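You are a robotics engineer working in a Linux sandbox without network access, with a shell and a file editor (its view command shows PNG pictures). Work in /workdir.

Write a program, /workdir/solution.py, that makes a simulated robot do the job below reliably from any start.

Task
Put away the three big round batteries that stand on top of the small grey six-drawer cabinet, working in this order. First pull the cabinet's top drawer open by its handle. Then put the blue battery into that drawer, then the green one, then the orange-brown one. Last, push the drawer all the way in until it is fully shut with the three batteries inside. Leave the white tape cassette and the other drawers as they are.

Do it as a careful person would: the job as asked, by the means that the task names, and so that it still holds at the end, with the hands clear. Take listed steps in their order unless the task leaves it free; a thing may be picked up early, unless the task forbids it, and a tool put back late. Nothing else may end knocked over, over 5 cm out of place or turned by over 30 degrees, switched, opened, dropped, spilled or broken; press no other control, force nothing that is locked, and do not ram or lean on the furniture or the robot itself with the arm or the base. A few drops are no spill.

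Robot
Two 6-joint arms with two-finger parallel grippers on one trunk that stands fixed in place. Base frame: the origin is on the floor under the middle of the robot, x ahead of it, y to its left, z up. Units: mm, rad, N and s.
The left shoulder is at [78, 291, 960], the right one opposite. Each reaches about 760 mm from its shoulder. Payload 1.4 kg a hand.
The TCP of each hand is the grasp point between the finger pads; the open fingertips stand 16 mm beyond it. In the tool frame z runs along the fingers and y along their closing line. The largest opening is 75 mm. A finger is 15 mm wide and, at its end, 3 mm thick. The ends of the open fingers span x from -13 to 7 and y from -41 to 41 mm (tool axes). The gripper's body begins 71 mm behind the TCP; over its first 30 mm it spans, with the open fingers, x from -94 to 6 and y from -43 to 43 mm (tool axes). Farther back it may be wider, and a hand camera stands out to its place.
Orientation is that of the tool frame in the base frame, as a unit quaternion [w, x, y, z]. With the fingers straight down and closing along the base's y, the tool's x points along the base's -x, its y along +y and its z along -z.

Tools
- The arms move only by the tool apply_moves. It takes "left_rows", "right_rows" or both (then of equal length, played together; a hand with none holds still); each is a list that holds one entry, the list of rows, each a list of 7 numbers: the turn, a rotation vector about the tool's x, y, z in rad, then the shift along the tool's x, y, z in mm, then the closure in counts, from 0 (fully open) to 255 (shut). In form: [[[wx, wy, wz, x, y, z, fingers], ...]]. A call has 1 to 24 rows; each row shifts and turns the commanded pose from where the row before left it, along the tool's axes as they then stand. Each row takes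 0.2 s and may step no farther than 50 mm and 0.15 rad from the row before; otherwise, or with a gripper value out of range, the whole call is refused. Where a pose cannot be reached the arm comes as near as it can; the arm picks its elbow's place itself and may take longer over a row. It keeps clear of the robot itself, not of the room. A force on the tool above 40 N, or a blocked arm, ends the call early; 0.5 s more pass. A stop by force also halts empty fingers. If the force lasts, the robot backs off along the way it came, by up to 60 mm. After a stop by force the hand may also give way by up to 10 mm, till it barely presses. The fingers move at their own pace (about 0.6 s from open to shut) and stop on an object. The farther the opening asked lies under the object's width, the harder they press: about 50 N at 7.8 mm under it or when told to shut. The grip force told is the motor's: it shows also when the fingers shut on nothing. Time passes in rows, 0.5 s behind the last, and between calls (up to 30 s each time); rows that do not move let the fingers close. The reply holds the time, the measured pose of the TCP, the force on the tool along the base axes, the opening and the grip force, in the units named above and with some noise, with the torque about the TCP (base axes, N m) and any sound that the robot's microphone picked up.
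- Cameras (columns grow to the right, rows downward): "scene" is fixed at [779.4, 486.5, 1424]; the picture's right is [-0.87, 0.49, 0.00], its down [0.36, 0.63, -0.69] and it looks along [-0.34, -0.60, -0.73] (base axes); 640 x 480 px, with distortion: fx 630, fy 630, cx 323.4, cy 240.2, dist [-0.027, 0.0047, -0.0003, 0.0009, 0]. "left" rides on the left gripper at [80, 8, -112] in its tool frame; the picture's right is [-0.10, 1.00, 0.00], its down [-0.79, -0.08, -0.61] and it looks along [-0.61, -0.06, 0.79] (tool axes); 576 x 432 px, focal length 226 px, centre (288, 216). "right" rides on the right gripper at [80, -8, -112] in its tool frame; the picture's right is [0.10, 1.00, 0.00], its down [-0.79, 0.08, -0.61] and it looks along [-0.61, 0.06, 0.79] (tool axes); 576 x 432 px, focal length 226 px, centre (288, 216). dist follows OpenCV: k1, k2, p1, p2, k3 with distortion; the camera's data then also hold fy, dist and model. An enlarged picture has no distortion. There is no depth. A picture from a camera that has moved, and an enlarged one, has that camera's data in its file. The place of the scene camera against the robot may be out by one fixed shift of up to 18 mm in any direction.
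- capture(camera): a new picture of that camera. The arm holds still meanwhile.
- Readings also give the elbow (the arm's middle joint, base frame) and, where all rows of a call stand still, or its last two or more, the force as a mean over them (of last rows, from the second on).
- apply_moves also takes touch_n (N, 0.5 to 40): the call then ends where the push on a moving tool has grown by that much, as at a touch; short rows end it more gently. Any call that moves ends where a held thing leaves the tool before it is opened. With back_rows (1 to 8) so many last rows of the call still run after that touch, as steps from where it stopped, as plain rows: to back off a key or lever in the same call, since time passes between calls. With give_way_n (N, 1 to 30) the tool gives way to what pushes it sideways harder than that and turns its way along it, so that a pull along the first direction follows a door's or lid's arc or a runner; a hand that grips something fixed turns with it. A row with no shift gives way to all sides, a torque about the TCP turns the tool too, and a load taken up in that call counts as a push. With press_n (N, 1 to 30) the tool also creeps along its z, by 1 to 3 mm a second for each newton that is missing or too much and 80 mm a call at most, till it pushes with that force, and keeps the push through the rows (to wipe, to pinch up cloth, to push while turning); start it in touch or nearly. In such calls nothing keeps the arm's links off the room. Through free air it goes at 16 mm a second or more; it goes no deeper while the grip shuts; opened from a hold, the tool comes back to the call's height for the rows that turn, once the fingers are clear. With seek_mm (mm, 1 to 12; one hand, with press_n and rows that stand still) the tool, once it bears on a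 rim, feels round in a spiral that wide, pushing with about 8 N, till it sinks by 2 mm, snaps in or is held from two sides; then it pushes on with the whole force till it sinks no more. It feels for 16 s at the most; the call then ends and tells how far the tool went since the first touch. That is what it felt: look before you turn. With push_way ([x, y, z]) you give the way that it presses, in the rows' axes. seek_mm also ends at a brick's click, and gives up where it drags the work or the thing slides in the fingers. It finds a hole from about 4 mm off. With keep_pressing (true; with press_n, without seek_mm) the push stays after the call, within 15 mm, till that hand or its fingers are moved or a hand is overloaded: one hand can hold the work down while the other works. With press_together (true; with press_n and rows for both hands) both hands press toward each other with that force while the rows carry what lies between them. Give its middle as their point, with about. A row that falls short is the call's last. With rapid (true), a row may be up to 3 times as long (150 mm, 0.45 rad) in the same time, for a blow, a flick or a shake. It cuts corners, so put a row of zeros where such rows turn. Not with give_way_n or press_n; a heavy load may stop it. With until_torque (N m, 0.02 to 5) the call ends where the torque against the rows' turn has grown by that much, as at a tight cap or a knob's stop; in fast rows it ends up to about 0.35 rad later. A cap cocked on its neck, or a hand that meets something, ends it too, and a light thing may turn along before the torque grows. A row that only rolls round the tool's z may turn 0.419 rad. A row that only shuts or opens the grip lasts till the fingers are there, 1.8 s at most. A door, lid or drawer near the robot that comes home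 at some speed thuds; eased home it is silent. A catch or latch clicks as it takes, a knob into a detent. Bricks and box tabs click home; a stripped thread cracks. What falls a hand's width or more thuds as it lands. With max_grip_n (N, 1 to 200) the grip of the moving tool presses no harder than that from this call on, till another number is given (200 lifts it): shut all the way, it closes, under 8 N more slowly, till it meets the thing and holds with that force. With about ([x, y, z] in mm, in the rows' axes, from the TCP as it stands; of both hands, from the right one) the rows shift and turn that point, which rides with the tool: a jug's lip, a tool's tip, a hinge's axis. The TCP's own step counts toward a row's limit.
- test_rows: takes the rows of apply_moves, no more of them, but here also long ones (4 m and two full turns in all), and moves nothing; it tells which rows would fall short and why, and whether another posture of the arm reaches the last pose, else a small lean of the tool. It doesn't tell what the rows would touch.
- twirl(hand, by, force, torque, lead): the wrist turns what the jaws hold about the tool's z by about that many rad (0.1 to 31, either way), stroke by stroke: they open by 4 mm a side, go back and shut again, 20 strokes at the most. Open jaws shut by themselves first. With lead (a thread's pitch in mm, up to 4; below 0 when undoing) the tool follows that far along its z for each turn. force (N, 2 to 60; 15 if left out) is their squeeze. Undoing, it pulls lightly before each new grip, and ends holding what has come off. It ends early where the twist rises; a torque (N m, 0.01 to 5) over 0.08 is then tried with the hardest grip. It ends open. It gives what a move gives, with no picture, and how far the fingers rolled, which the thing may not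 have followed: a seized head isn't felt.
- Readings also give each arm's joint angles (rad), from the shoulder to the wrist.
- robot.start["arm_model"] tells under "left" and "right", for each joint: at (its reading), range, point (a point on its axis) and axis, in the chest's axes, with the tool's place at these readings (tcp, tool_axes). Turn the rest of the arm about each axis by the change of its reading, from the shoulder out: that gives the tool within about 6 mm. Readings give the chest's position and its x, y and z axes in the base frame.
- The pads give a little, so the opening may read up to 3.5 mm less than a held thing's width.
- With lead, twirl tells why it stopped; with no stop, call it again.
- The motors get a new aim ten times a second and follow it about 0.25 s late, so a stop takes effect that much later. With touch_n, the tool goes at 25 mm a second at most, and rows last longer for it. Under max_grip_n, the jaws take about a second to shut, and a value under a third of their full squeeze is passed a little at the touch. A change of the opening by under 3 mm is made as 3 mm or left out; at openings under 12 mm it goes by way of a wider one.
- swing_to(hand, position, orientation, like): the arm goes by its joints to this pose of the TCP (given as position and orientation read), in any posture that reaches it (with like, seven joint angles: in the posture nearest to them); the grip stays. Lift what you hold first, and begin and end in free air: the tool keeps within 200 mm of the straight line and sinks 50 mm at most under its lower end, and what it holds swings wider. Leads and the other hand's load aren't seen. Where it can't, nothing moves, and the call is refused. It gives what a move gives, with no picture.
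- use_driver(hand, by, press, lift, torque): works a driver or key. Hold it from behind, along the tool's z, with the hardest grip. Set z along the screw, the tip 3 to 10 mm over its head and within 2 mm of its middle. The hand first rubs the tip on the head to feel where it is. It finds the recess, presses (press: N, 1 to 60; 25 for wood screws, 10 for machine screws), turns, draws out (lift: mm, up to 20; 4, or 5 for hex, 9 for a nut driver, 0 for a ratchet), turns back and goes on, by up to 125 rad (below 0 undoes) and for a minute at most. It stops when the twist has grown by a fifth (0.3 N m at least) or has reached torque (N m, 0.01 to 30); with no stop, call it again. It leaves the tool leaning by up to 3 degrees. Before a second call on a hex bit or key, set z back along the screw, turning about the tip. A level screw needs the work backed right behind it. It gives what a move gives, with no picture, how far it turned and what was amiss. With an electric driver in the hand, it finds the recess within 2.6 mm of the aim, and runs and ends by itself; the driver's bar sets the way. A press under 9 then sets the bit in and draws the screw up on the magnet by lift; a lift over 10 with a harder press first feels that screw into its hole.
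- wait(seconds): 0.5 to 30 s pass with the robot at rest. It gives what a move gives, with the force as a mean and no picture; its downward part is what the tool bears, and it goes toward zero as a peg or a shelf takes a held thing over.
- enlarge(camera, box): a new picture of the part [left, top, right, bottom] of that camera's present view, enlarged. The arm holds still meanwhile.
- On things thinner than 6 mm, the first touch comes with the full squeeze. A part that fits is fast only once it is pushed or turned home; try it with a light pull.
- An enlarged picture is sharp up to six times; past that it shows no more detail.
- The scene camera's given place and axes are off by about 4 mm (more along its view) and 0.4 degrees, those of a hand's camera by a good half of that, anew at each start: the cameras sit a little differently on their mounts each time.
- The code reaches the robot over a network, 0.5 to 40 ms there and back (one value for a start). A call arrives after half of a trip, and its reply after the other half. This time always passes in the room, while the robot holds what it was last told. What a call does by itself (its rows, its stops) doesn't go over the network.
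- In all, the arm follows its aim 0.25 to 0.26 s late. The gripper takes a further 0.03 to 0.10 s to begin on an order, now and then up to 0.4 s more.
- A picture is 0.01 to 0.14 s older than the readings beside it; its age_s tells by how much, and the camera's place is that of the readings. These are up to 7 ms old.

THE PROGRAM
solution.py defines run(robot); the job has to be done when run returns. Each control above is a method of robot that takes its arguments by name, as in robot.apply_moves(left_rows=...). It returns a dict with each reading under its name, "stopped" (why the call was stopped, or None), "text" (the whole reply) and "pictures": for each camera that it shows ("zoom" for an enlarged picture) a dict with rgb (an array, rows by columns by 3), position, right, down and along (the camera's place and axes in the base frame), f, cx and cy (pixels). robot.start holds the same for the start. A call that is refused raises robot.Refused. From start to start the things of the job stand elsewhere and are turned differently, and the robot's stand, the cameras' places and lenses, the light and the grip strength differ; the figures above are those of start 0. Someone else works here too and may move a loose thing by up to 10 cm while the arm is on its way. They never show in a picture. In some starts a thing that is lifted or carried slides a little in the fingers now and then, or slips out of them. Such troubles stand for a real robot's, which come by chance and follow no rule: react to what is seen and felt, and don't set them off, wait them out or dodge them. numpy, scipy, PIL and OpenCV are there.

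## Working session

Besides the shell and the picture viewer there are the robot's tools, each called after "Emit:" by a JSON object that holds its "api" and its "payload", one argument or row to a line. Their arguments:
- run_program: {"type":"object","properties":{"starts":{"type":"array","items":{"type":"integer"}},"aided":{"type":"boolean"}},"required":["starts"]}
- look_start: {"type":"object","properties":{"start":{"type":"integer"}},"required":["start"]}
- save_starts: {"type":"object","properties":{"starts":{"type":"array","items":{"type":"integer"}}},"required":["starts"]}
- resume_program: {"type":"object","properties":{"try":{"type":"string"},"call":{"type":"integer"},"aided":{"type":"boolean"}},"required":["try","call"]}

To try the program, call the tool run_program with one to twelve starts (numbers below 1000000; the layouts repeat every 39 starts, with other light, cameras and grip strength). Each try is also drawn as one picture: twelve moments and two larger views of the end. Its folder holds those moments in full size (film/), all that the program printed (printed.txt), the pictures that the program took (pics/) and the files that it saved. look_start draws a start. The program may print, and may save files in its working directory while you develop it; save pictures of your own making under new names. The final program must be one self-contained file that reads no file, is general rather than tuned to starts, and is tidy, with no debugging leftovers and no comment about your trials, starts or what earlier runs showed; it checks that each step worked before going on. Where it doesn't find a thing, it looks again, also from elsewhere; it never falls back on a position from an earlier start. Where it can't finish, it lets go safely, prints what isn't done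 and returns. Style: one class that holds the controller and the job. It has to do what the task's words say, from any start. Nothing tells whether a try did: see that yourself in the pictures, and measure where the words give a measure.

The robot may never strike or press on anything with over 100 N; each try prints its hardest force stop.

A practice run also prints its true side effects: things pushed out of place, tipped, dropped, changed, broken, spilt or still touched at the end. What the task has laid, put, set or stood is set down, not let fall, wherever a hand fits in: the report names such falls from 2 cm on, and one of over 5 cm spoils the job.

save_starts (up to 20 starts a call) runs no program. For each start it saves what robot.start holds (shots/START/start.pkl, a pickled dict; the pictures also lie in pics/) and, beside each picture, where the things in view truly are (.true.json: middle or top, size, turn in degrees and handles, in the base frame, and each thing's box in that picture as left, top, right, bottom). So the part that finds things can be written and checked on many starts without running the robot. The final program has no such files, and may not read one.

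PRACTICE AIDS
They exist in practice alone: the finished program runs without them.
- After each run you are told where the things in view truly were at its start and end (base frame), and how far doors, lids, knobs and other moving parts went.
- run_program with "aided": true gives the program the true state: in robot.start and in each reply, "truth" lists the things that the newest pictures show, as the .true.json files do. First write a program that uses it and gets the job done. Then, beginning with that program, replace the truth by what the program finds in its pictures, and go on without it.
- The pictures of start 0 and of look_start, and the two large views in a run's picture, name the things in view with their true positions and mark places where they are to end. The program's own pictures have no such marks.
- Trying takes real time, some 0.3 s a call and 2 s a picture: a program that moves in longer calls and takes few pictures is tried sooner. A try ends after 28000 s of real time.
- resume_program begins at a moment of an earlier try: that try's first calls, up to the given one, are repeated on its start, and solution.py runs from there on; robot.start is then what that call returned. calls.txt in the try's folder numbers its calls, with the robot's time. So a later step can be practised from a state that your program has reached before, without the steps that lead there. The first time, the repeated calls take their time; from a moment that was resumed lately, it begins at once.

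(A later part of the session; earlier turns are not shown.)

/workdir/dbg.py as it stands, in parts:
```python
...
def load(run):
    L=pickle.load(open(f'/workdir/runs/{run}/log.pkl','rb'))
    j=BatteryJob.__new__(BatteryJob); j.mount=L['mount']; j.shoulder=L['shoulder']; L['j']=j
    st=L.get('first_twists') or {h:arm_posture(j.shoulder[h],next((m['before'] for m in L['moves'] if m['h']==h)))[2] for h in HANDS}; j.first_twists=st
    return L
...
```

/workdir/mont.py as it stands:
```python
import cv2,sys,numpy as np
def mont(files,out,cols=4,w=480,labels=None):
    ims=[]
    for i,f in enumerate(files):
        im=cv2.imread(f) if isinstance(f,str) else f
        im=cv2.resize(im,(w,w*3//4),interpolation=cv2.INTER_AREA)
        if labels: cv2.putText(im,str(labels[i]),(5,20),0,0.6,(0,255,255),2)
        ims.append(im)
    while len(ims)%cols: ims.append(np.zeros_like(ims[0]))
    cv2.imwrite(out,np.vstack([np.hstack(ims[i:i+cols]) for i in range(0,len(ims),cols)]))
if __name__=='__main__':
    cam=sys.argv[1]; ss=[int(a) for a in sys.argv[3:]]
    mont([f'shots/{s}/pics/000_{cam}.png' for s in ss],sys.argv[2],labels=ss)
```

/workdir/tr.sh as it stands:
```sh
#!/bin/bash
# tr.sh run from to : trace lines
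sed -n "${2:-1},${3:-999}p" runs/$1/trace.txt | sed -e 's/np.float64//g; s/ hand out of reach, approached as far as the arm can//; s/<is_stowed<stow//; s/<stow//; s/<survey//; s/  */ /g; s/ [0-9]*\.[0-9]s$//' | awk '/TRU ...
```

Emit:
{"api": "run_program", "payload": {
  "starts": [55,44,45,46,47,48,50,51,52,53,54,56],
  "aided": true
}}

```text
start 55: the program ran to its end; ended at 831 s after 681 calls; force stops 0; side effects: none; picture: runs/049_start55/film.png
truly, at the start (base frame, mm): top manuals cabinet drawer middle [648.0, -170.0, 537.0], slid to 0.0 (shut 0.0, open 315.0); d cell middle [716.0, -147.0, 650.0], turned 177.0 degrees; d cell middle [783.0, -166.0, 650.0], turned 167.0 degrees; d cell middle [770.0, -97.0, 650.0], turned 155.0 degrees; dehumidifier power button middle [562.0, -615.0, 920.0], slid to -0.0 (shut 0.0, open 4.0)
truly, at the end (base frame, mm): top manuals cabinet drawer middle [424.0, -170.0, 537.0], slid to 223.6 (shut 0.0, open 315.0); d cell middle [482.0, -126.0, 545.0], turned -156.0 degrees; top manuals cabinet drawer inside top [497.0, -170.0, 516.0], turned -90.0 degrees; d cell middle [435.0, -180.0, 545.0], turned -136.0 degrees; d cell middle [786.0, -109.0, 650.0], turned 180.0 degrees; dehumidifier power button middle [562.0, -615.0, 920.0], slid to -0.0 (shut 0.0, open 4.0); furnace service switch middle [425.0, 398.0, 780.0], turned to 50.0 degrees (shut 0.0, open 50.0); furnace burner door middle [248.0, 443.0, 1160.0], turned to 0.0 degrees (shut 0.0, open 100.0)
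truly, parts that move: top manuals cabinet drawer slides from 0 (shut) to 315 (open) mm: 0 at the start, 0 to 223.6 on the way, 223.6 at the end; dehumidifier power button slides from 0 (shut) to 4 (open) mm: -0 at the start, -0 to -0 on the way, -0 at the end; furnace burner door turns from 0 (shut) to 100 (open) degrees: 0 at the start, 0 to 0 on the way, 0 at the end; furnace service switch turns from 0 (shut) to 50 (open) degrees: 50 at the start, 50 to 50 on the way, 50 at the end; second manuals cabinet drawer slides from 0 (shut) to 315 (open) mm: 0 at the start, 0 to 0 on the way, 0 at the end; third manuals cabinet drawer slides from 0 (shut) to 315 (open) mm: 0 at the start, 0 to 0 on the way, 0 at the end; fourth manuals cabinet drawer slides from 0 (shut) to 315 (open) mm: 0 at the start, 0 to 0 on the way, 0 at the end; fifth manuals cabinet drawer slides from 0 (shut) to 315 (open) mm: 0 at the start, 0 to 0 on the way, 0 at the end
Done: open the top drawer.
Done: put the blue battery in.
Done: put the green battery in.
Not done: put the orange-brown battery in; shut the drawer.

start 44: the program ran to its end; ended at 223 s after 178 calls; force stops 0; side effects: none; picture: runs/049_start44/film.png
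truly, at the start (base frame, mm): top manuals cabinet drawer middle [648.0, -20.0, 537.0], slid to 0.0 (shut 0.0, open 315.0); d cell middle [558.0, -90.0, 650.0], turned 136.0 degrees; d cell middle [625.0, -103.0, 650.0], turned 65.0 degrees; d cell middle [580.0, 94.0, 650.0], turned 145.0 degrees; dehumidifier power button middle [562.0, -465.0, 920.0], slid to -0.0 (shut 0.0, open 4.0)
truly, at the end (base frame, mm): top manuals cabinet drawer middle [648.0, -20.0, 537.0], slid to 0.0 (shut 0.0, open 315.0); d cell middle [675.0, -73.0, 545.0], turned -166.0 degrees; d cell middle [689.0, 24.0, 545.0], turned 99.0 degrees; d cell middle [635.0, -54.0, 545.0], turned 155.0 degrees; dehumidifier power button middle [562.0, -465.0, 920.0], slid to -0.0 (shut 0.0, open 4.0); furnace service switch middle [425.0, 548.0, 780.0], turned to 50.0 degrees (shut 0.0, open 50.0); furnace burner door middle [248.0, 593.0, 1160.0], turned to 0.0 degrees (shut 0.0, open 100.0)
truly, parts that move: top manuals cabinet drawer slides from 0 (shut) to 315 (open) mm: 0 at the start, 0 to 222.8 on the way, 0 at the end; dehumidifier power button slides from 0 (shut) to 4 (open) mm: -0 at the start, -0 to -0 on the way, -0 at the end; furnace burner door turns from 0 (shut) to 100 (open) degrees: 0 at the start, 0 to 0 on the way, 0 at the end; second manuals cabinet drawer slides from 0 (shut) to 315 (open) mm: 0 at the start, 0 to 0 on the way, 0 at the end; third manuals cabinet drawer slides from 0 (shut) to 315 (open) mm: 0 at the start, 0 to 0 on the way, 0 at the end; fourth manuals cabinet drawer slides from 0 (shut) to 315 (open) mm: 0 at the start, 0 to 0 on the way, 0 at the end; fifth manuals cabinet drawer slides from 0 (shut) to 315 (open) mm: 0 at the start, 0 to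 0 on the way, 0 at the end; furnace service switch turns from 0 (shut) to 50 (open) degrees: 50 at the start, 50 to 50 on the way, 50 at the end
Done: open the top drawer.
Done: put the blue battery in.
Done: put the green battery in.
Done: put the orange-brown battery in.
Done: shut the drawer.

start 45: the program ran to its end; ended at 297 s after 244 calls; force stops 2, the hardest at 40 N; side effects: none; picture: runs/049_start45/film.png
truly, at the start (base frame, mm): top manuals cabinet drawer middle [748.0, 30.0, 537.0], slid to 0.0 (shut 0.0, open 315.0); d cell middle [656.0, -28.0, 650.0], turned 150.0 degrees; d cell middle [727.0, -1.0, 650.0], turned -89.0 degrees; d cell middle [675.0, 150.0, 650.0], turned 21.0 degrees
truly, at the end (base frame, mm): top manuals cabinet drawer middle [747.0, 30.0, 537.0], slid to 0.1 (shut 0.0, open 315.0); d cell middle [810.0, 75.0, 545.0], turned 166.0 degrees; d cell middle [742.0, 20.0, 545.0], turned -25.0 degrees; d cell middle [788.0, 28.0, 545.0], turned 39.0 degrees; dehumidifier power button middle [662.0, -415.0, 920.0], slid to -0.0 (shut 0.0, open 4.0); furnace burner door middle [348.0, 643.0, 1160.0], turned to 0.0 degrees (shut 0.0, open 100.0); humidity dial middle [656.0, -620.0, 912.0], turned to 70.0 degrees (shut 0.0, open 140.0)
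truly, parts that move: top manuals cabinet drawer slides from 0 (shut) to 315 (open) mm: 0 at the start, 0 to 242.7 on the way, 0.1 at the end; dehumidifier power button slides from 0 (shut) to 4 (open) mm: -0 at the start, -0 to -0 on the way, -0 at the end; furnace service switch turns from 0 (shut) to 50 (open) degrees: 50 at the start, 50 to 50 on the way, 50 at the end; furnace burner door turns from 0 (shut) to 100 (open) degrees: 0 at the start, 0 to 0 on the way, 0 at the end; second manuals cabinet drawer slides from 0 (shut) to 315 (open) mm: 0 at the start, 0 to 0 on the way, 0 at the end; third manuals cabinet drawer slides from 0 (shut) to 315 (open) mm: 0 at the start, 0 to 0 on the way, 0 at the end; fourth manuals cabinet drawer slides from 0 (shut) to 315 (open) mm: 0 at the start, 0 to 0 on the way, 0 at the end; humidity dial turns from 0 (shut) to 140 (open) degrees: 70 at the start, 70 to 70 on the way, 70 at the end
Done: open the top drawer.
Done: put the blue battery in.
Done: put the green battery in.
Done: put the orange-brown battery in.
Done: shut the drawer.

start 46: the program ran to its end; ended at 108 s after 106 calls; force stops 0; side effects: none; picture: runs/049_start46/film.png
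truly, at the start (base frame, mm): top manuals cabinet drawer middle [648.0, -70.0, 537.0], slid to 0.0 (shut 0.0, open 315.0); d cell middle [685.0, -49.0, 650.0], turned 162.0 degrees; d cell middle [638.0, -165.0, 650.0], turned -44.0 degrees; d cell middle [555.0, -43.0, 650.0], turned 92.0 degrees; furnace service switch middle [425.0, 498.0, 780.0], turned to 50.0 degrees (shut 0.0, open 50.0)
truly, at the end (base frame, mm): top manuals cabinet drawer middle [415.0, -70.0, 537.0], slid to 233.1 (shut 0.0, open 315.0); d cell middle [665.0, -42.0, 635.0], turned 141.0 degrees; top manuals cabinet drawer inside top [488.0, -70.0, 516.0], turned -90.0 degrees; d cell middle [638.0, -165.0, 650.0], turned -44.0 degrees; d cell middle [555.0, -43.0, 650.0], turned 92.0 degrees; dehumidifier power button middle [562.0, -515.0, 920.0], slid to -0.0 (shut 0.0, open 4.0); furnace service switch middle [425.0, 498.0, 780.0], turned to 50.0 degrees (shut 0.0, open 50.0); furnace burner door middle [248.0, 543.0, 1160.0], turned to 0.0 degrees (shut 0.0, open 100.0)
truly, parts that move: top manuals cabinet drawer slides from 0 (shut) to 315 (open) mm: 0 at the start, 0 to 233.1 on the way, 233.1 at the end; furnace service switch turns from 0 (shut) to 50 (open) degrees: 50 at the start, 50 to 50 on the way, 50 at the end; furnace burner door turns from 0 (shut) to 100 (open) degrees: 0 at the start, 0 to 0 on the way, 0 at the end; second manuals cabinet drawer slides from 0 (shut) to 315 (open) mm: 0 at the start, 0 to 0 on the way, 0 at the end; third manuals cabinet drawer slides from 0 (shut) to 315 (open) mm: 0 at the start, 0 to 0 on the way, 0 at the end; fourth manuals cabinet drawer slides from 0 (shut) to 315 (open) mm: 0 at the start, 0 to 0 on the way, 0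 at the end; fifth manuals cabinet drawer slides from 0 (shut) to 315 (open) mm: 0 at the start, 0 to 0 on the way, 0 at the end; dehumidifier power button slides from 0 (shut) to 4 (open) mm: -0 at the start, -0 to -0 on the way, -0 at the end
Done: open the top drawer.
An attempt was broken off: the right arm was stopped: stopped in row 8 (right hand): the held thing left the tool; the commanded pose is now the measured one.
An attempt was broken off: the blue battery cannot be reached.
An attempt was broken off: the blue battery cannot be reached.
An attempt was broken off: the blue battery cannot be reached.
An attempt was broken off: the blue battery cannot be reached.
An attempt was broken off: the blue battery cannot be reached.
An attempt was broken off: the blue battery cannot be reached.
An attempt was broken off: the blue battery cannot be reached.
An attempt was broken off: the blue battery cannot be reached.
An attempt was broken off: the blue battery cannot be reached.
An attempt was broken off: the blue battery cannot be reached.
Not done: put the blue battery in; put the green battery in; put the orange-brown battery in; shut the drawer.

start 47: the program ran to its end; ended at 275 s after 211 calls; force stops 0; side effects: none; picture: runs/049_start47/film.png
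truly, at the start (base frame, mm): top manuals cabinet drawer middle [698.0, 30.0, 537.0], slid to 0.0 (shut 0.0, open 315.0); d cell middle [710.0, -65.0, 650.0], turned -7.0 degrees; d cell middle [624.0, 32.0, 650.0], turned 112.0 degrees; d cell middle [724.0, 58.0, 650.0], turned -40.0 degrees; dehumidifier power button middle [612.0, -415.0, 920.0], slid to -0.0 (shut 0.0, open 4.0)
truly, at the end (base frame, mm): top manuals cabinet drawer middle [698.0, 30.0, 537.0], slid to 0.0 (shut 0.0, open 315.0); d cell middle [769.0, 77.0, 545.0], turned 17.0 degrees; d cell middle [740.0, -12.0, 545.0], turned 88.0 degrees; d cell middle [696.0, 56.0, 545.0], turned -100.0 degrees; furnace burner door middle [298.0, 643.0, 1160.0], turned to 0.0 degrees (shut 0.0, open 100.0)
truly, parts that move: top manuals cabinet drawer slides from 0 (shut) to 315 (open) mm: 0 at the start, 0 to 237.4 on the way, 0 at the end; dehumidifier power button slides from 0 (shut) to 4 (open) mm: -0 at the start, -0 to -0 on the way, -0 at the end; second manuals cabinet drawer slides from 0 (shut) to 315 (open) mm: 0 at the start, 0 to 0 on the way, 0 at the end; third manuals cabinet drawer slides from 0 (shut) to 315 (open) mm: 0 at the start, 0 to 0 on the way, 0 at the end; fourth manuals cabinet drawer slides from 0 (shut) to 315 (open) mm: 0 at the start, 0 to 0 on the way, 0 at the end; fifth manuals cabinet drawer slides from 0 (shut) to 315 (open) mm: 0 at the start, 0 to 0 on the way, 0 at the end; furnace service switch turns from 0 (shut) to 50 (open) degrees: 50 at the start, 50 to 50 on the way, 50 at the end; furnace burner door turns from 0 (shut) to 100 (open) degrees: 0 at the start, 0 to 0 on the way, 0 at the end
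Done: open the top drawer.
Done: put the blue battery in.
Done: put the green battery in.
Done: put the orange-brown battery in.
Done: shut the drawer.

start 48: the program ran to its end; ended at 213 s after 159 calls; force stops 0; side effects: none; picture: runs/049_start48/film.png
truly, at the start (base frame, mm): top manuals cabinet drawer middle [543.0, 444.0, 537.0], slid to 0.0 (shut 0.0, open 315.0); d cell middle [573.0, 502.0, 650.0], turned 136.0 degrees; d cell middle [532.0, 551.0, 650.0], turned -142.0 degrees; d cell middle [489.0, 506.0, 650.0], turned 44.0 degrees
truly, at the end (base frame, mm): top manuals cabinet drawer middle [543.0, 444.0, 537.0], slid to 0.0 (shut 0.0, open 315.0); d cell middle [549.0, 525.0, 545.0], turned 108.0 degrees; d cell middle [612.0, 436.0, 545.0], turned 158.0 degrees; d cell middle [518.0, 477.0, 545.0], turned 71.0 degrees; furnace service switch middle [-16.0, 688.0, 780.0], turned to 50.0 degrees (shut 0.0, open 50.0)
truly, parts that move: top manuals cabinet drawer slides from 0 (shut) to 315 (open) mm: 0 at the start, 0 to 247.6 on the way, 0 at the end; second manuals cabinet drawer slides from 0 (shut) to 315 (open) mm: 0 at the start, 0 to 0 on the way, 0 at the end; third manuals cabinet drawer slides from 0 (shut) to 315 (open) mm: 0 at the start, 0 to 0 on the way, 0 at the end; fourth manuals cabinet drawer slides from 0 (shut) to 315 (open) mm: 0 at the start, 0 to 0 on the way, 0 at the end; fifth manuals cabinet drawer slides from 0 (shut) to 315 (open) mm: 0 at the start, 0 to 0 on the way, 0 at the end; furnace service switch turns from 0 (shut) to 50 (open) degrees: 50 at the start, 50 to 50 on the way, 50 at the end; dehumidifier power button slides from 0 (shut) to 4 (open) mm: -0 at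 the start, -0 to -0 on the way, -0 at the end
Done: open the top drawer.
Done: put the blue battery in.
Done: put the green battery in.
Done: put the orange-brown battery in.
Done: shut the drawer.

start 50: the program ran to its end; ended at 566 s after 476 calls; force stops 0; side effects: none; picture: runs/049_start50/film.png
truly, at the start (base frame, mm): top manuals cabinet drawer middle [648.0, -70.0, 537.0], slid to 0.0 (shut 0.0, open 315.0); d cell middle [666.0, -43.0, 650.0], turned -78.0 degrees; d cell middle [637.0, 41.0, 650.0], turned -146.0 degrees; d cell middle [751.0, -75.0, 650.0], turned -161.0 degrees; dehumidifier power button middle [562.0, -515.0, 920.0], slid to -0.0 (shut 0.0, open 4.0)
truly, at the end (base frame, mm): top manuals cabinet drawer middle [414.0, -70.0, 537.0], slid to 234.1 (shut 0.0, open 315.0); d cell middle [483.0, -24.0, 545.0], turned -55.0 degrees; top manuals cabinet drawer inside top [487.0, -70.0, 516.0], turned -90.0 degrees; d cell middle [407.0, -33.0, 545.0], turned 161.0 degrees; d cell middle [751.0, -75.0, 650.0], turned -161.0 degrees; dehumidifier power button middle [562.0, -515.0, 920.0], slid to -0.0 (shut 0.0, open 4.0); furnace service switch middle [425.0, 498.0, 780.0], turned to 50.0 degrees (shut 0.0, open 50.0); furnace burner door middle [248.0, 543.0, 1160.0], turned to 0.0 degrees (shut 0.0, open 100.0)
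truly, parts that move: top manuals cabinet drawer slides from 0 (shut) to 315 (open) mm: 0 at the start, 0 to 234.2 on the way, 234.1 at the end; dehumidifier power button slides from 0 (shut) to 4 (open) mm: -0 at the start, -0 to -0 on the way, -0 at the end; furnace burner door turns from 0 (shut) to 100 (open) degrees: 0 at the start, 0 to 0 on the way, 0 at the end; second manuals cabinet drawer slides from 0 (shut) to 315 (open) mm: 0 at the start, 0 to 0 on the way, 0 at the end; third manuals cabinet drawer slides from 0 (shut) to 315 (open) mm: 0 at the start, 0 to 0 on the way, 0 at the end; fourth manuals cabinet drawer slides from 0 (shut) to 315 (open) mm: 0 at the start, 0 to 0 on the way, 0 at the end; fifth manuals cabinet drawer slides from 0 (shut) to 315 (open) mm: 0 at the start, 0 to 0 on the way, 0 at the end; furnace service switch turns from 0 (shut) to 50 (open) degrees: 50 at the start, 50 to 50 on the way, 50 at the end
Done: open the top drawer.
Done: put the blue battery in.
Done: put the green battery in.
An attempt was broken off: the orange-brown battery cannot be reached.
An attempt was broken off: the orange-brown battery cannot be reached.
An attempt was broken off: the orange-brown battery cannot be reached.
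An attempt was broken off: the orange-brown battery cannot be reached.
Not done: put the orange-brown battery in; shut the drawer.

start 51: the program ran to its end; ended at 207 s after 152 calls; force stops 0; side effects: none; picture: runs/049_start51/film.png
truly, at the start (base frame, mm): top manuals cabinet drawer middle [578.0, 338.0, 537.0], slid to 0.0 (shut 0.0, open 315.0); d cell middle [663.0, 367.0, 650.0], turned 34.0 degrees; d cell middle [606.0, 523.0, 650.0], turned -116.0 degrees; d cell middle [555.0, 477.0, 650.0], turned -60.0 degrees; new label tape cassette middle [668.0, 478.0, 630.0], turned 135.0 degrees
truly, at the end (base frame, mm): top manuals cabinet drawer middle [578.0, 338.0, 537.0], slid to 0.0 (shut 0.0, open 315.0); d cell middle [656.0, 324.0, 545.0], turned -18.0 degrees; d cell middle [574.0, 406.0, 545.0], turned -155.0 degrees; d cell middle [622.0, 357.0, 545.0], turned -117.0 degrees; new label tape cassette middle [668.0, 478.0, 630.0], turned 135.0 degrees
truly, parts that move: top manuals cabinet drawer slides from 0 (shut) to 315 (open) mm: 0 at the start, 0 to 243.2 on the way, 0 at the end; second manuals cabinet drawer slides from 0 (shut) to 315 (open) mm: 0 at the start, 0 to 0 on the way, 0 at the end; third manuals cabinet drawer slides from 0 (shut) to 315 (open) mm: 0 at the start, 0 to 0 on the way, 0 at the end; fourth manuals cabinet drawer slides from 0 (shut) to 315 (open) mm: 0 at the start, 0 to 0 on the way, 0 at the end; fifth manuals cabinet drawer slides from 0 (shut) to 315 (open) mm: 0 at the start, 0 to 0 on the way, 0 at the end
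Done: open the top drawer.
Done: put the blue battery in.
Done: put the green battery in.
Done: put the orange-brown battery in.
Done: shut the drawer.

start 52: the program ran to its end; ended at 227 s after 174 calls; force stops 0; side effects: none; picture: runs/049_start52/film.png
truly, at the start (base frame, mm): top manuals cabinet drawer middle [648.0, -70.0, 537.0], slid to 0.0 (shut 0.0, open 315.0); d cell middle [583.0, -67.0, 650.0], turned 24.0 degrees; d cell middle [676.0, -18.0, 650.0], turned 117.0 degrees; d cell middle [605.0, 37.0, 650.0], turned 141.0 degrees; new label tape cassette middle [783.0, -70.0, 630.0], turned 90.0 degrees
truly, at the end (base frame, mm): top manuals cabinet drawer middle [648.0, -70.0, 537.0], slid to 0.0 (shut 0.0, open 315.0); d cell middle [681.0, -10.0, 545.0], turned 91.0 degrees; d cell middle [698.0, -78.0, 545.0], turned 137.0 degrees; d cell middle [626.0, -98.0, 545.0], turned 168.0 degrees; furnace burner door middle [248.0, 543.0, 1160.0], turned to 0.0 degrees (shut 0.0, open 100.0)
truly, parts that move: top manuals cabinet drawer slides from 0 (shut) to 315 (open) mm: 0 at the start, 0 to 226.3 on the way, 0 at the end; second manuals cabinet drawer slides from 0 (shut) to 315 (open) mm: 0 at the start, 0 to 0 on the way, 0 at the end; third manuals cabinet drawer slides from 0 (shut) to 315 (open) mm: 0 at the start, 0 to 0 on the way, 0 at the end; fourth manuals cabinet drawer slides from 0 (shut) to 315 (open) mm: 0 at the start, 0 to 0 on the way, 0 at the end; fifth manuals cabinet drawer slides from 0 (shut) to 315 (open) mm: 0 at the start, 0 to 0 on the way, 0 at the end; furnace service switch turns from 0 (shut) to 50 (open) degrees: 50 at the start, 50 to 50 on the way, 50 at the end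; furnace burner door turns from 0 (shut) to 100 (open) degrees: 0 at the start, 0 to 0 on the way, 0 at the end
Done: open the top drawer.
Done: put the blue battery in.
Done: put the green battery in.
Done: put the orange-brown battery in.
Done: shut the drawer.

start 53: the program ran to its end; ended at 223 s after 174 calls; force stops 0; side effects: none; picture: runs/049_start53/film.png
truly, at the start (base frame, mm): top manuals cabinet drawer middle [698.0, -20.0, 537.0], slid to 0.0 (shut 0.0, open 315.0); d cell middle [656.0, 47.0, 650.0], turned 128.0 degrees; d cell middle [685.0, -100.0, 650.0], turned 28.0 degrees; d cell middle [612.0, -48.0, 650.0], turned 149.0 degrees; dehumidifier power button middle [612.0, -465.0, 920.0], slid to -0.0 (shut 0.0, open 4.0); furnace service switch middle [475.0, 548.0, 780.0], turned to 50.0 degrees (shut 0.0, open 50.0)
truly, at the end (base frame, mm): top manuals cabinet drawer middle [698.0, -20.0, 537.0], slid to 0.0 (shut 0.0, open 315.0); d cell middle [747.0, 16.0, 545.0], turned 82.0 degrees; d cell middle [762.0, -44.0, 545.0], turned 91.0 degrees; d cell middle [687.0, -60.0, 545.0], turned -155.0 degrees; dehumidifier power button middle [612.0, -465.0, 920.0], slid to -0.0 (shut 0.0, open 4.0); furnace burner door middle [298.0, 593.0, 1160.0], turned to 0.0 degrees (shut 0.0, open 100.0); humidity dial middle [605.0, -670.0, 912.0], turned to 70.0 degrees (shut 0.0, open 140.0)
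truly, parts that move: top manuals cabinet drawer slides from 0 (shut) to 315 (open) mm: 0 at the start, 0 to 244.2 on the way, 0 at the end; dehumidifier power button slides from 0 (shut) to 4 (open) mm: -0 at the start, -0 to -0 on the way, -0 at the end; furnace service switch turns from 0 (shut) to 50 (open) degrees: 50 at the start, 50 to 50 on the way, 50 at the end; furnace burner door turns from 0 (shut) to 100 (open) degrees: 0 at the start, 0 to 0 on the way, 0 at the end; humidity dial turns from 0 (shut) to 140 (open) degrees: 70 at the start, 70 to 70 on the way, 70 at the end; second manuals cabinet drawer slides from 0 (shut) to 315 (open) mm: 0 at the start, 0 to 0 on the way, 0 at the end; third manuals cabinet drawer slides from 0 (shut) to 315 (open) mm: 0 at the start, 0 to 0 on the way, 0 at the end; fourth manuals cabinet drawer slides from 0 (shut) to 315 (open) mm: 0 at the start, 0 to 0 on the way, 0 at the end
Done: open the top drawer.
Done: put the blue battery in.
Done: put the green battery in.
Done: put the orange-brown battery in.
Done: shut the drawer.

start 54: the program ran to its end; ended at 212 s after 164 calls; force stops 0; side effects: none; picture: runs/049_start54/film.png
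truly, at the start (base frame, mm): top manuals cabinet drawer middle [543.0, 444.0, 537.0], slid to 0.0 (shut 0.0, open 315.0); d cell middle [650.0, 426.0, 650.0], turned -42.0 degrees; d cell middle [519.0, 539.0, 650.0], turned 63.0 degrees; d cell middle [501.0, 400.0, 650.0], turned -3.0 degrees
truly, at the end (base frame, mm): top manuals cabinet drawer middle [543.0, 444.0, 537.0], slid to 0.0 (shut 0.0, open 315.0); d cell middle [628.0, 454.0, 545.0], turned -16.0 degrees; d cell middle [536.0, 516.0, 545.0], turned 2.0 degrees; d cell middle [566.0, 387.0, 545.0], turned -60.0 degrees; furnace service switch middle [-16.0, 688.0, 780.0], turned to 50.0 degrees (shut 0.0, open 50.0)
truly, parts that move: top manuals cabinet drawer slides from 0 (shut) to 315 (open) mm: 0 at the start, 0 to 249.1 on the way, 0 at the end; furnace service switch turns from 0 (shut) to 50 (open) degrees: 50 at the start, 50 to 50 on the way, 50 at the end; second manuals cabinet drawer slides from 0 (shut) to 315 (open) mm: 0 at the start, 0 to 0 on the way, 0 at the end; third manuals cabinet drawer slides from 0 (shut) to 315 (open) mm: 0 at the start, 0 to 0 on the way, 0 at the end; fourth manuals cabinet drawer slides from 0 (shut) to 315 (open) mm: 0 at the start, 0 to 0 on the way, 0 at the end; fifth manuals cabinet drawer slides from 0 (shut) to 315 (open) mm: 0 at the start, 0 to 0 on the way, 0 at the end; dehumidifier power button slides from 0 (shut) to 4 (open) mm: -0 at the start, -0 to -0 on the way, -0 at the end
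Done: open the top drawer.
Done: put the blue battery in.
Done: put the green battery in.
Done: put the orange-brown battery in.
Done: shut the drawer.

start 56: the program ran to its end; ended at 216 s after 164 calls; force stops 0; side effects: none; picture: runs/049_start56/film.png
truly, at the start (base frame, mm): top manuals cabinet drawer middle [698.0, -20.0, 537.0], slid to 0.0 (shut 0.0, open 315.0); d cell middle [609.0, -74.0, 650.0], turned -66.0 degrees; d cell middle [732.0, -100.0, 650.0], turned 74.0 degrees; d cell middle [624.0, 51.0, 650.0], turned 23.0 degrees; dehumidifier power button middle [612.0, -465.0, 920.0], slid to -0.0 (shut 0.0, open 4.0)
truly, at the end (base frame, mm): top manuals cabinet drawer middle [698.0, -20.0, 537.0], slid to 0.0 (shut 0.0, open 315.0); d cell middle [717.0, 45.0, 545.0], turned 6.0 degrees; d cell middle [786.0, -44.0, 545.0], turned 47.0 degrees; d cell middle [744.0, -9.0, 545.0], turned -15.0 degrees; dehumidifier power button middle [612.0, -465.0, 920.0], slid to -0.0 (shut 0.0, open 4.0); furnace service switch middle [475.0, 548.0, 780.0], turned to 50.0 degrees (shut 0.0, open 50.0); furnace burner door middle [298.0, 593.0, 1160.0], turned to 0.0 degrees (shut 0.0, open 100.0)
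truly, parts that move: top manuals cabinet drawer slides from 0 (shut) to 315 (open) mm: 0 at the start, 0 to 241.6 on the way, 0 at the end; dehumidifier power button slides from 0 (shut) to 4 (open) mm: -0 at the start, -0 to -0 on the way, -0 at the end; furnace service switch turns from 0 (shut) to 50 (open) degrees: 50 at the start, 50 to 50 on the way, 50 at the end; furnace burner door turns from 0 (shut) to 100 (open) degrees: 0 at the start, 0 to 0 on the way, 0 at the end; second manuals cabinet drawer slides from 0 (shut) to 315 (open) mm: 0 at the start, 0 to 0 on the way, 0 at the end; third manuals cabinet drawer slides from 0 (shut) to 315 (open) mm: 0 at the start, 0 to 0 on the way, 0 at the end; fourth manuals cabinet drawer slides from 0 (shut) to 315 (open) mm: 0 at the start, 0 to 0 on the way, 0 at the end; fifth manuals cabinet drawer slides from 0 (shut) to 315 (open) mm: 0 at the start, 0 to 0 on the way, 0 at the end
Done: open the top drawer.
Done: put the blue battery in.
Done: put the green battery in.
Done: put the orange-brown battery in.
Done: shut the drawer.
```

```bash
cd /workdir; python3 chk.py 049 | cut -c1-400; W=170 ./tr.sh 049_start46 | grep -vE "calibrate|park|travel" | sed -n 22,48p
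```

```text
049_start44 | OK | ['r25:30.4', 'r38:32.2', 'l25:31.9'] | weak1 F14 catch12/3
049_start45 | OK | ['r54:32.1', 'r77b8S:30.2', 'l59:31.9'] | weak1 F29 catch11/3 | 152:o moved (45, 120, 650)->(67, 50, 650) | 181:shift<set_down<put stopped in row 9 (left hand): the force on the tool passed its limit a | 187:o tilt (-26, -3, 545, 0) | 234:shift<shut_drawer stopped in row 2 (left hand): the force on the tool passed its limit a
049_start46 | ?? 233.1 [(135, 28, 635, 90), (108, -95, 650, 0), (25, 27, 650, 0)] | ['r63b10:32.4'] | weak0 F26 catch25/7 | 73:move<put<stow stopped in row 8 (right hand): the held thing left the tool; the comma | 73:b tilt (135, 28, 635, 90) | 73:still_held False | 76:plan_pick None | 76:plan_pick None | 76:plan_pick None | 76:plan_pick None | 76:plan_pick None | 76:plan_pick None | 76:plan_pick 
049_start47 | OK | ['r59:30.4', 'r54:32.3', 'l38:32.3', 'l63b12S:30.4'] | weak1 F22 catch20/5 | 92:shift<put<stow stopped in row 6 (right hand): the held thing left the tool; the comma | 92:still_held False
049_start48 | OK | ['l25:31.0', 'l18:30.1', 'l18:30.1'] | weak1 F13 catch13/3
049_start50 | ?? 234.1 [(-47, 46, 545, 0), (-123, 37, 545, 0), (221, -5, 650, 0)] | ['r59:32.2', 'l44:30.6', 'r73b-7S:26.9', 'r73b-6S:26.0', 'r73b-9S:26.0', 'r73b-9S:26.0', 'r73b-12S:26.0', 'r73b-9S:27.1', 'r73b-10S:26.0', 'r73b-11S:26.0'] | weak0 F27 catch26/7 | 375:plan_pick None | 423:plan_pick None | 470:plan_pick None | 470:plan_pick None
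049_start51 | OK | ['l38:31.6', 'l38:30.2', 'l18:30.4'] | weak1 F16 catch16/4
049_start52 | OK | ['r32:32.3', 'r59:30.4', 'l38:32.0'] | weak1 F25 catch24/6
049_start53 | OK | ['l49:30.3', 'r49:30.4', 'r38:32.2'] | weak1 F18 catch16/4 | 79:b moved (-65, 35, 545)->(-76, 36, 545)
049_start54 | OK | ['l38:31.8', 'l18:32.2', 'l18:31.0'] | weak1 F13 catch10/3
049_start55 | ?? 223.6 [(-48, 44, 545, 0), (-95, -10, 545, 0), (256, 61, 650, 0)] | ['r54:31.1', 'r73b9nS:30.1', 'r69b14nS:30.2', 'r73b4S:30.6', 'r73b-5S:28.6', 'r73b-5S:28.6', 'r73b-12S:28.6', 'r73b-7S:28.6', 'r73b-11S:28.6', 'r73b-9S:28.6', 'r73b-10S:26.8', 'r73b-11S:25.9', 'r73b-11S:25.9', 'r73b-10S:25.9'] | weak6 F27 catch26/7 | 135:shift<pick_stretch stopped in row 9 (right hand): the held th
049_start56 | OK | ['r32:32.3', 'r63b10:31.5', 'l38:32.3'] | weak1 F21 catch19/4
34 35.7 r 7 shift<unlatch<open_drawer [-49.7 4.9 552.8] F [22 -1 -7] w 11.3
35 37.7 r 7 shift<unlatch<open_drawer [-51.9 4.2 552.1] F [25 -2 -8] w 11.4
36 39.6 r 7 shift<unlatch<open_drawer [-95.2 5.4 551.4] F [ 3 -1 2] w 11.3
37 44.9 r 24 open_drawer [-279.3 4.8 552.2] F [ 2 1 -1] w 10.8
38 45.7 r 1 open_drawer [-279.3 4.8 552.2] F [ 2 1 -1] w 10.8
39 47.0 r 4 leave_handle<open_drawer [-278.7 4.7 551.9] F [ 0 2 -2] w 10.8
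40 48.5 r 4 grip<leave_handle<open_drawer [-279.9 3.8 551.9] F [ 1 2 -2] w 29.8
41 50.5 r 7 shift<leave_handle<open_drawer [-284.4 9. 597.8] F [ 2 1 -2] w 29.8
42 52.0 r 5 shift<leave_handle<open_drawer [-280.9 15.2 637.4] F [ 1 2 -3] w 29.8
43 54.2 r 8 shift<leave_handle<open_drawer [-209.4 13.8 747.1] F [ 0 0 -2] w 29.8
 > measure_slide 233.0
 > note_things b[154.5 20.5 650. ] g[107.9 -95.1 649.9] o[ 24.8 26.8 649.9] cass [282.9 43.2 640. ]
 > plan_pick right [155.7 20.9 669. ] az 18 tilt 60 bite 15 open 75 room 0 lim [8.9] b m127
58 69.4 r 5 move<hover<pick [134.7 12.1 726.3] F [-10 -4 4] w 75.0
 > note_things b[158.6 23.1 649. ] g[108. -95.1 649.9] o?[ 24.8 26.8 649.9] cass [281.5 42.3 640. ]
 > close_look True [138.6 15. 722.5] az 18 tilt 60 s [ 3.9 2. -2.6]
 > plan_pick right [153.6 21.1 669.5] az 21 tilt 63 bite 10 open 75 room 17 lim [6.4] b m129
62 73.2 r 10 move<pick [153.9 21.4 675.8] F [-6 -3 4] w 75.0
 > close_look True [154.4 23.3 675.9] az 21 tilt 63 s [ 4.4 3.9 -2.5]
64 74.6 r 4 settle<pick [151.5 20.7 667.1] F [-5 -2 4] w 75.0
65 75.9 r 4 settle<pick [156.2 22.4 671.7] F [-6 -2 3] w 75.0
66 77.3 r 4 settle<pick [155.7 22.1 671.6] F [0 0 1] w 75.0
67 78.6 r 4 settle<pick [152.7 20.9 668.1] F [1 1 0] w 75.0
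68 80.3 r 4 grip<shut_on<pick [152.5 21.1 667.9] F [0 1 1] w 32.4
 TRUTH 68 {'slide': 233.1, 'cells': [(156, 20, 650, 0), (108, -95, 650, 0), (25, 27, 650, 0)]}
69 82.5 r 8 shift<put [139. 15.7 670.2] F [ 5 2 -7] w 32.4
 TRUTH 69 {'slide': 233.1, 'cells': [(141, 13, 651, 3), (108, -95, 650, 0), (25, 27, 650, 0)]}
```

```bash
cd /workdir && W=170 ./tr.sh 049_start46 | grep -vE "calibrate|park|travel" | sed -n 49,60p; echo; ALL=1 W=170 ./tr.sh 049_start55 | grep -vE "calibrate|park|travel" | sed 's/<pick_stretched<pick//' > /tmp/t.txt;  awk '/^12[5-9] /{f=1} f' /tmp/t.txt | grep -vE "lower_by|close_look" | head -60
```

```text
70 84.6 r 8 shift<put [138.8 15.5 698. ] F [ 4 1 -5] w 32.4
 TRUTH 70 {'slide': 233.1, 'cells': [(140, 13, 679, 4), (108, -95, 650, 0), (25, 27, 650, 0)]}
 > still_held True [ 8.5 -2.2 11.1] tilt -62.1
 > plan_carry [-73.5 -19.2 565.4] az 77 tilt 62 via [ 40.7 -51.2 692.4] cell [-70. -14. 546.2]
73 87.2 r 18 move<put [ 64.2 -33.8 687.7] F [0 1 0] w 0.0 stopped in row 8 (right hand): the held thing left the tool; the commanded pose is now the measured one
 TRUTH 73 {'slide': 233.1, 'cells': [(135, 28, 635, 90), (108, -95, 650, 0), (25, 27, 650, 0)]}
 > still_held False
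 > note_things b[140.9 33.3 636.4] L51 g[107.7 -94.8 649.9] o[ 24.6 27.1 649.9] cass [281.5 42.3 640. ]
 > plan_pick None
 > note_things b[140.9 33.2 636.4] L51 g[108.4 -94.4 649.9] o[ 24.7 27.1 649.9] cass [281.5 42.3 640. ]
 > plan_pick None
 > note_things b[141. 33.2 636.4] L51 g[108.3 -94.6 649.9] o[ 24.8 27.1 649.9] cass [281.5 42.3 640. ]

129 150.8 r 4 grip<shut_on [248. 3.1 684.1] F [-7 -1 3] w 30.1
 TRUTH 129 {'slide': 223.6, 'cells': [(-48, 44, 545, 0), (253, 3, 650, 1), (240, 73, 650, 0)]}
130 152.1 r 4 swing<take_up_play [248.1 2.9 684.5] F [ 2 0 -3] w 30.1
131 153.4 r 4 swing<take_up_play [248. 2.6 684.8] F [ 8 1 -5] w 30.1
132 154.8 r 4 swing<take_up_play [247.5 3.3 685.3] F [ 7 1 -5] w 30.1
 TRUTH 132 {'slide': 223.6, 'cells': [(-48, 44, 545, 0), (252, 3, 650, 1), (240, 73, 650, 0)]}
133 156.1 r 4 swing<take_up_play [247.2 3.1 685.6] F [-2 0 -1] w 30.1
134 157.4 r 4 swing<take_up_play [247.2 2.8 685.9] F [-5 -1 -1] w 30.1
 TRUTH 134 {'slide': 223.6, 'cells': [(-48, 44, 545, 0), (252, 3, 650, 2), (240, 73, 650, 0)]}
135 159.9 r 11 shift [243.7 3.4 727.6] F [ 5 1 -4] w 0.0 stopped in row 9 (right hand): the held thing left the tool; the commanded pose is now the me
 TRUTH 135 {'slide': 223.6, 'cells': [(-48, 44, 545, 0), (239, 0, 650, 0), (240, 73, 650, 0)]}
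 > still_held False
 > note_things b[-50.2 44.7 546.2] g[238.5 -0. 650. ] o[239.5 72.1 650. ] cass [333.9 1. 640. ]
 > plan_pick right [236. -0.6 675.5] az 13 tilt 66 bite 12 open 58 room 0 lim [5.5] g m105
144 174.4 r 5 move<hover<pick [216.4 -6.3 745.8] F [-6 -2 2] w 58.0
 > note_things b[-49.8 43.9 546.2] g[241.9 1.3 649.5] o[243.7 76.3 649.4] cass [333.6 0.6 640. ]
 > plan_pick right [240.7 1.1 678.7] az 10 tilt 69 bite 14 open 58 room 0 lim [6.9] g m107
148 177.5 r 7 move [232.3 -2. 714.7] F [-6 -1 4] w 58.0
149 180.3 r 11 shift [262.1 3. 717.8] F [-9 -1 3] w 58.0
168 198.2 r 4 grip<shut_on [243.6 1.8 674.1] F [-4 -1 2] w 30.2
 TRUTH 168 {'slide': 223.6, 'cells': [(-48, 44, 545, 0), (240, -2, 650, 0), (240, 73, 650, 0)]}
169 199.6 r 4 swing<take_up_play [243.8 1.9 674.4] F [-2 0 -1] w 30.2
170 200.9 r 4 swing<take_up_play [243.6 1.7 674.4] F [-4 -1 0] w 30.2
 TRUTH 170 {'slide': 223.6, 'cells': [(-48, 44, 545, 0), (239, -2, 650, 0), (240, 73, 650, 0)]}
171 202.3 r 4 swing<take_up_play [243.7 1.4 674.9] F [ 8 2 -6] w 30.2
172 203.6 r 4 swing<take_up_play [243.5 1.4 675.1] F [ 4 0 -4] w 30.2
173 204.9 r 4 swing<take_up_play [243.3 1.6 675.7] F [12 2 -7] w 30.2
 TRUTH 173 {'slide': 223.6, 'cells': [(-48, 44, 545, 0), (238, -2, 650, 1), (240, 73, 650, 0)]}
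174 207.5 r 10 shift [227.9 -1.1 692.9] F [ 7 1 -6] w 30.2
 TRUTH 174 {'slide': 223.6, 'cells': [(-48, 44, 545, 0), (223, -4, 667, 3), (240, 73, 650, 0)]}
 > still_held True [17.8 -2.2 3.9] tilt -65.7
 > plan_carry [-98.5 -9.6 570.5] az 67 tilt 66 via [ 65.3 -4.9 696.6] cell [-98. -14. 546.2]
177 212.9 r 24 move<put [-102.7 -10.1 690.8] F [ 2 1 -6] w 30.2
 TRUTH 177 {'slide': 223.6, 'cells': [(-48, 44, 545, 0), (-107, -11, 664, 4), (240, 73, 650, 0)]}
178 213.9 r 2 move<put [-102.7 -10.1 690.8] F [ 2 1 -5] w 30.2
 > still_held True [18.3 -2.2 2.4] tilt -65.3
181 216.9 r 11 move<set_down<put [-99.3 -9.4 577. ] F [ 0 -1 1] w 30.2
 TRUTH 181 {'slide': 223.6, 'cells': [(-48, 44, 545, 0), (-101, -11, 551, 4), (240, 73, 650, 0)]}
182 218.3 r 4 settle<set_down<put [-97.2 -9.3 578.8] F [ 1 0 -1] w 30.2
 TRUTH 182 {'slide': 223.6, 'cells': [(-48, 44, 545, 0), (-98, -10, 552, 4), (240, 73, 650, 0)]}
183 219.8 r 5 shift<set_down<put [-96.9 -9.1 573.1] F [0 0 2] w 30.2
 TRUTH 183 {'slide': 223.6, 'cells': [(-48, 44, 545, 0), (-98, -10, 546, 4), (240, 73, 650, 0)]}
184 221.1 r 4 shift<set_down<put [-94.3 -8. 572.3] F [-1 -1 2] w 30.2
 TRUTH 184 {'slide': 223.6, 'cells': [(-48, 44, 545, 0), (-95, -9, 546, 3), (240, 73, 650, 0)]}
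185 223.1 r 4 grip<set_down<put [-94.1 -8.2 572.5] F [0 1 0] w 54.4
 TRUTH 185 {'slide': 223.6, 'cells': [(-48, 44, 545, 0), (-95, -10, 545, 0), (240, 73, 650, 0)]}
 > note_things b[-50.3 45. 546.3] g[-94.8 -9.9 546.2] o[239.2 72.3 650. ] cass [333.8 1. 640. ]
 > note_things b[-51.1 43.7 546.3] g[-95.4 -11.2 546.2] o[239. 71.6 650. ] cass [333.9 1. 640. ]
 > plan_pick right [230.8 69.4 684.7] az 15 tilt 73 bite 7 open 75 room 0 lim [5.8] o m63
197 238.0 r 4 move<hover<pick [207.6 61.9 762.6] F [-4 -2 2] w 75.1
 > note_things b[-50.3 44. 546.2] g[-95.1 -10.8 546.2] o[240.7 74.3 649. ] cass [333.6 0.6 640. ]
 > plan_pick right [230.3 71.4 684.7] az 16 tilt 73 bite 4 open 75 room 0 lim [5.5] o m53
201 241.0 r 8 move [222.3 67.7 720.5] F [-7 -3 4] w 75.1
202 243.9 r 12 shift [248.1 74.4 724.5] F [-6 -2 3] w 75.1
224 264.4 r 4 grip<shut_on [233.2 73. 683.6] F [-2 0 1] w 45.0
225 266.7 r 4 grip<shut_on [233.1 72.9 683.7] F [-4 -1 2] w 30.6
 TRUTH 225 {'slide': 223.6, 'cells': [(-48, 44, 545, 0), (-95, -10, 545, 0), (244, 73, 650, 1)]}
226 271.4 r 21 shift<draw_nearer [185.3 59.7 684.3] F [7 1 0] w 30.6
 TRUTH 226 {'slide': 223.6, 'cells': [(-48, 44, 545, 0), (-95, -10, 545, 0), (198, 60, 650, 1)]}
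227 272.8 r 4 swing<draw_nearer [185.2 59.7 684.3] F [5 2 0] w 30.6
```

```bash
cd /workdir && awk '/^227 /{f=1} f' /tmp/t.txt | grep -vE "lower_by|close_look" | head -36; python3 chk.py 049_start55 | cut -c330-900
```

```text
227 272.8 r 4 swing<draw_nearer [185.2 59.7 684.3] F [5 2 0] w 30.6
228 274.7 r 4 grip<draw_nearer [185.1 59.1 684. ] F [-3 -1 0] w 57.6
 TRUTH 228 {'slide': 223.6, 'cells': [(-48, 44, 545, 0), (-95, -10, 545, 0), (198, 59, 650, 0)]}
229 276.1 r 4 swing<take_up_play [184.5 59.3 684. ] F [ 5 1 -4] w 57.6
230 277.4 r 4 swing<take_up_play [184. 59.3 683.5] F [ 4 1 -5] w 57.6
231 278.7 r 4 swing<take_up_play [185.4 59.8 686.7] F [ 3 2 -3] w 57.6
232 281.1 r 9 shift [175.7 56.2 714.5] F [ 6 1 -3] w 57.6
 > note_things b[-51.1 43.9 546.3] g[-95.6 -11.4 546.2] o[197.1 57.6 650.1] cass [333.8 1. 640. ]
 > plan_pick right [197.1 57.6 664.9] az 15 tilt 59 bite 16 open 75 room 10 lim [5.4] o m119
241 295.1 r 5 move<hover<pick [175.2 52.6 725.7] F [-6 -1 2] w 74.5
 TRUTH 241 {'slide': 223.6, 'cells': [(-48, 44, 545, 0), (-95, -10, 545, 0), (255, 63, 650, 0)]}
 > note_things b[-50.3 44.3 546.3] g[-95. -10.8 546.2] o[253.8 61.8 650. ] cass [333.6 0.6 640. ]
 > note_things b[-50.1 46.1 546. ] g[-94.8 -9.8 546.2] o[253.5 62.5 650. ] cass [333.6 1.1 640. ]
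 > plan_pick right [234. 57.4 684.7] az 14 tilt 73 bite -5 open 75 room -0 lim [5.8] o m3
252 309.3 r 4 move<hover<pick [209.9 49.8 762.3] F [-7 -2 4] w 74.5
 > note_things b[-50.7 44. 546.3] g[-95. -10.8 546.2] o[253.9 62.1 650. ] cass [333.5 0.6 640. ]
 > plan_pick right [234.1 57. 684.7] az 14 tilt 73 bite -5 open 75 room -0 lim [4.6] o m2
256 312.3 r 8 move [226.3 53.4 721.6] F [-7 -1 4] w 74.5
257 315.2 r 12 shift [252.1 60.4 723.3] F [-8 -2 4] w 74.5
285 341.9 r 4 grip<shut_on [235.6 57.8 683.2] F [ 0 -1 0] w 44.6
286 344.3 r 4 grip<shut_on [234.7 57.8 682.6] F [-4 0 2] w 28.6
287 346.2 r 4 grip<shut_on [235. 57.5 682.8] F [-1 0 1] w 57.8
288 347.6 r 4 swing<take_up_play [234.8 58. 682.9] F [ 7 2 -4] w 57.8
289 348.9 r 4 swing<take_up_play [239.2 58.9 692.9] F [-2 0 0] w 57.8
290 351.6 r 11 shift [224.9 54.6 710.7] F [ 8 2 -4] w 57.8
 > note_things b[-50.6 44.1 546.3] g[-94.7 -9.5 546.2] o[254. 62.3 650. ] cass [333. 0.5 640. ]
 > plan_pick right [234.1 57.1 684.7] az 14 tilt 73 bite -5 open 75 room -0 lim [5.8] o m-10
299 365.6 r 4 move<hover<pick [210.5 51.2 763. ] F [-6 -1 2] w 74.7
 > note_things b[-50.2 44.1 546.2] g[-95. -10.7 546.2] o[253.9 61.9 650. ] cass [333.5 0.6 640. ]
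 > plan_pick right [234.1 56.9 684.7] az 14 tilt 73 bite -5 open 75 room -0 lim [4.6] o m-9
303 368.8 r 8 move [225.4 53.9 722. ] F [-7 -2 4] w 74.7
304 371.7 r 12 shift [251.3 60. 723.4] F [-8 -3 4] w 74.7
325 390.8 r 4 grip<shut_on [235.9 57.1 682.5] F [-4 -2 3] w 44.6
326 393.2 r 4 grip<shut_on [235.9 57.1 682.5] F [-6 -1 4] w 28.6
327 395.5 r 4 grip<shut_on [236.3 56.2 683. ] F [0 0 0] w 57.8
328 396.9 r 4 swing<take_up_play [236. 57.6 683. ] F [ 5 0 -2] w 57.8
6/7 | 135:shift<pick_stretch stopped in row 9 (right hand): the held thing left the tool; the comma | 135:still_held False | 226:o moved (244, 73, 650)->(198, 60, 650) | 241:o moved (198, 59, 650)->(255, 63, 650)
```

```bash
cd /workdir && cat t7.py; grep -n "TRUTH 73\|^7[3-9] \|^8[0-2] " runs/049_start46/trace.txt | cut -c1-80; python3 - <<'EOF'
import pickle
d=pickle.load(open('/workdir/runs/049_start46/log.pkl','rb'))
print([(e['n'],e['cam']) for e in d['log'] if 60<e['n']<85])
EOF
cat dbg.py
```

```text
from dbg import *
run=sys.argv[1]; L=load(run); ns=[int(a) for a in sys.argv[2:]]
have=[e['n'] for e in L['log']]
ns=[min(have,key=lambda h:(abs(h-n))) for n in ns]
mont([entry(L,n)[0]['rgb'][...,::-1].copy() for n in ns],'v/a.png',cols=min(4,len(ns)),w=400,labels=ns)
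88:73 87.2 r 18 move<put<stow [ 64.2 -33.8 687.7] F [0 1 0] w 0.0 stopped in row
89:   TRUTH 73 {'slide': 233.1, 'cells': [(135, 28, 635, 90), (108, -95, 650, 0)
91:74 89.0 r 6 shift<park<survey<is_stowed<stow [ 66.6 -32.9 761.6] F [ 4  1 -3]
92:76 92.1 r 13 move<travel<park<survey<is_stowed<stow [-130.5 -297.4  922. ] F 
[(61, 'right'), (63, 'right'), (71, 'right'), (77, 'scene'), (78, 'left'), (79, 'right'), (80, 'scene'), (81, 'left'), (82, 'right'), (83, 'scene'), (84, 'left')]
import glob,pickle,json,time,sys
from mont import mont
_s=''.join(open(_f).read() for _f in sorted(glob.glob('/workdir/src/[a-y]_*.py'))); open('/tmp/all.py','w').write(_s); exec(compile(_s,'/tmp/all.py','exec'))
np.set_printoptions(precision=1,suppress=True,linewidth=170)
def true_cab(truth):
    t=[t for t in truth if t['name'].startswith('top man')][0]; a=-np.array(t['axis']); a/=np.linalg.norm(a)
    o=np.array(t['handles'][0])+(40+t['now'])*a; o[2]=0
    return pose(o,turn(np.arctan2(a[1],a[0])*Z))
def shot(s):
    return pickle.load(open(f'/workdir/shots/{s}/start.pkl','rb')),json.load(open(f'/workdir/shots/{s}/pics/000_scene.true.json'))['things']
def draw(view,cam,slide=0,im=None,col=(0,0,255)):
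    im=view['rgb'][...,::-1].copy() if im is None else im
    m,h,s=edge_pieces(cam[:3,3],slide)[:3]
    for u in project(view,cam,m):
        if np.isfinite(u).all() and abs(u).max()<2000: cv2.circle(im,(round(u[0]*16),round(u[1]*16)),20,col,-1,cv2.LINE_AA,4)
    return im
def rpose(r,h):
    q=r[h+'_orientation']; return pose(r[h+'_position'],Rotation.from_quat([*q[1:],q[0]]).as_matrix())
def dd(a,b):
    d=difference(a,b); d[3:]=np.degrees(d[3:]); return d
def load(run):
    L=pickle.load(open(f'/workdir/runs/{run}/log.pkl','rb'))
    j=BatteryJob.__new__(BatteryJob); j.mount=L['mount']; j.shoulder=L['shoulder']; L['j']=j
    st=L.get('first_twists') or {h:arm_posture(j.shoulder[h],next((m['before'] for m in L['moves'] if m['h']==h)))[2] for h in HANDS}; j.first_twists=st
    return L
def entry(L,n):
    e=[e for e in L['log'] if e['n']==n][0]; j=L['j']; p=dict(e['pic']); p['rgb']=cv2.imdecode(p['rgb'],1)
    v=make_view(p,e['cam']); j.state=e['state'].copy(); j.covariance=e['cov'].copy(); j.slide=e['slide']; j.cells=dict(e['cells']); j.reading=e['read']; j.sighted=dict(e.get('sighted') or dict.fromkeys(HANDS,np.zeros(3)))
    if e['cam']!='scene': hide_gripper(v,j.mount[e['cam']],j.width(e['cam']))
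    return v,e
def dots(im,px,col=(0,0,255),r=1.2):
    for u in px:
        if np.isfinite(u).all() and abs(u).max()<2000: cv2.circle(im,(round(u[0]*16),round(u[1]*16)),int(r*16),col,-1,cv2.LINE_AA,4)
    return im
```

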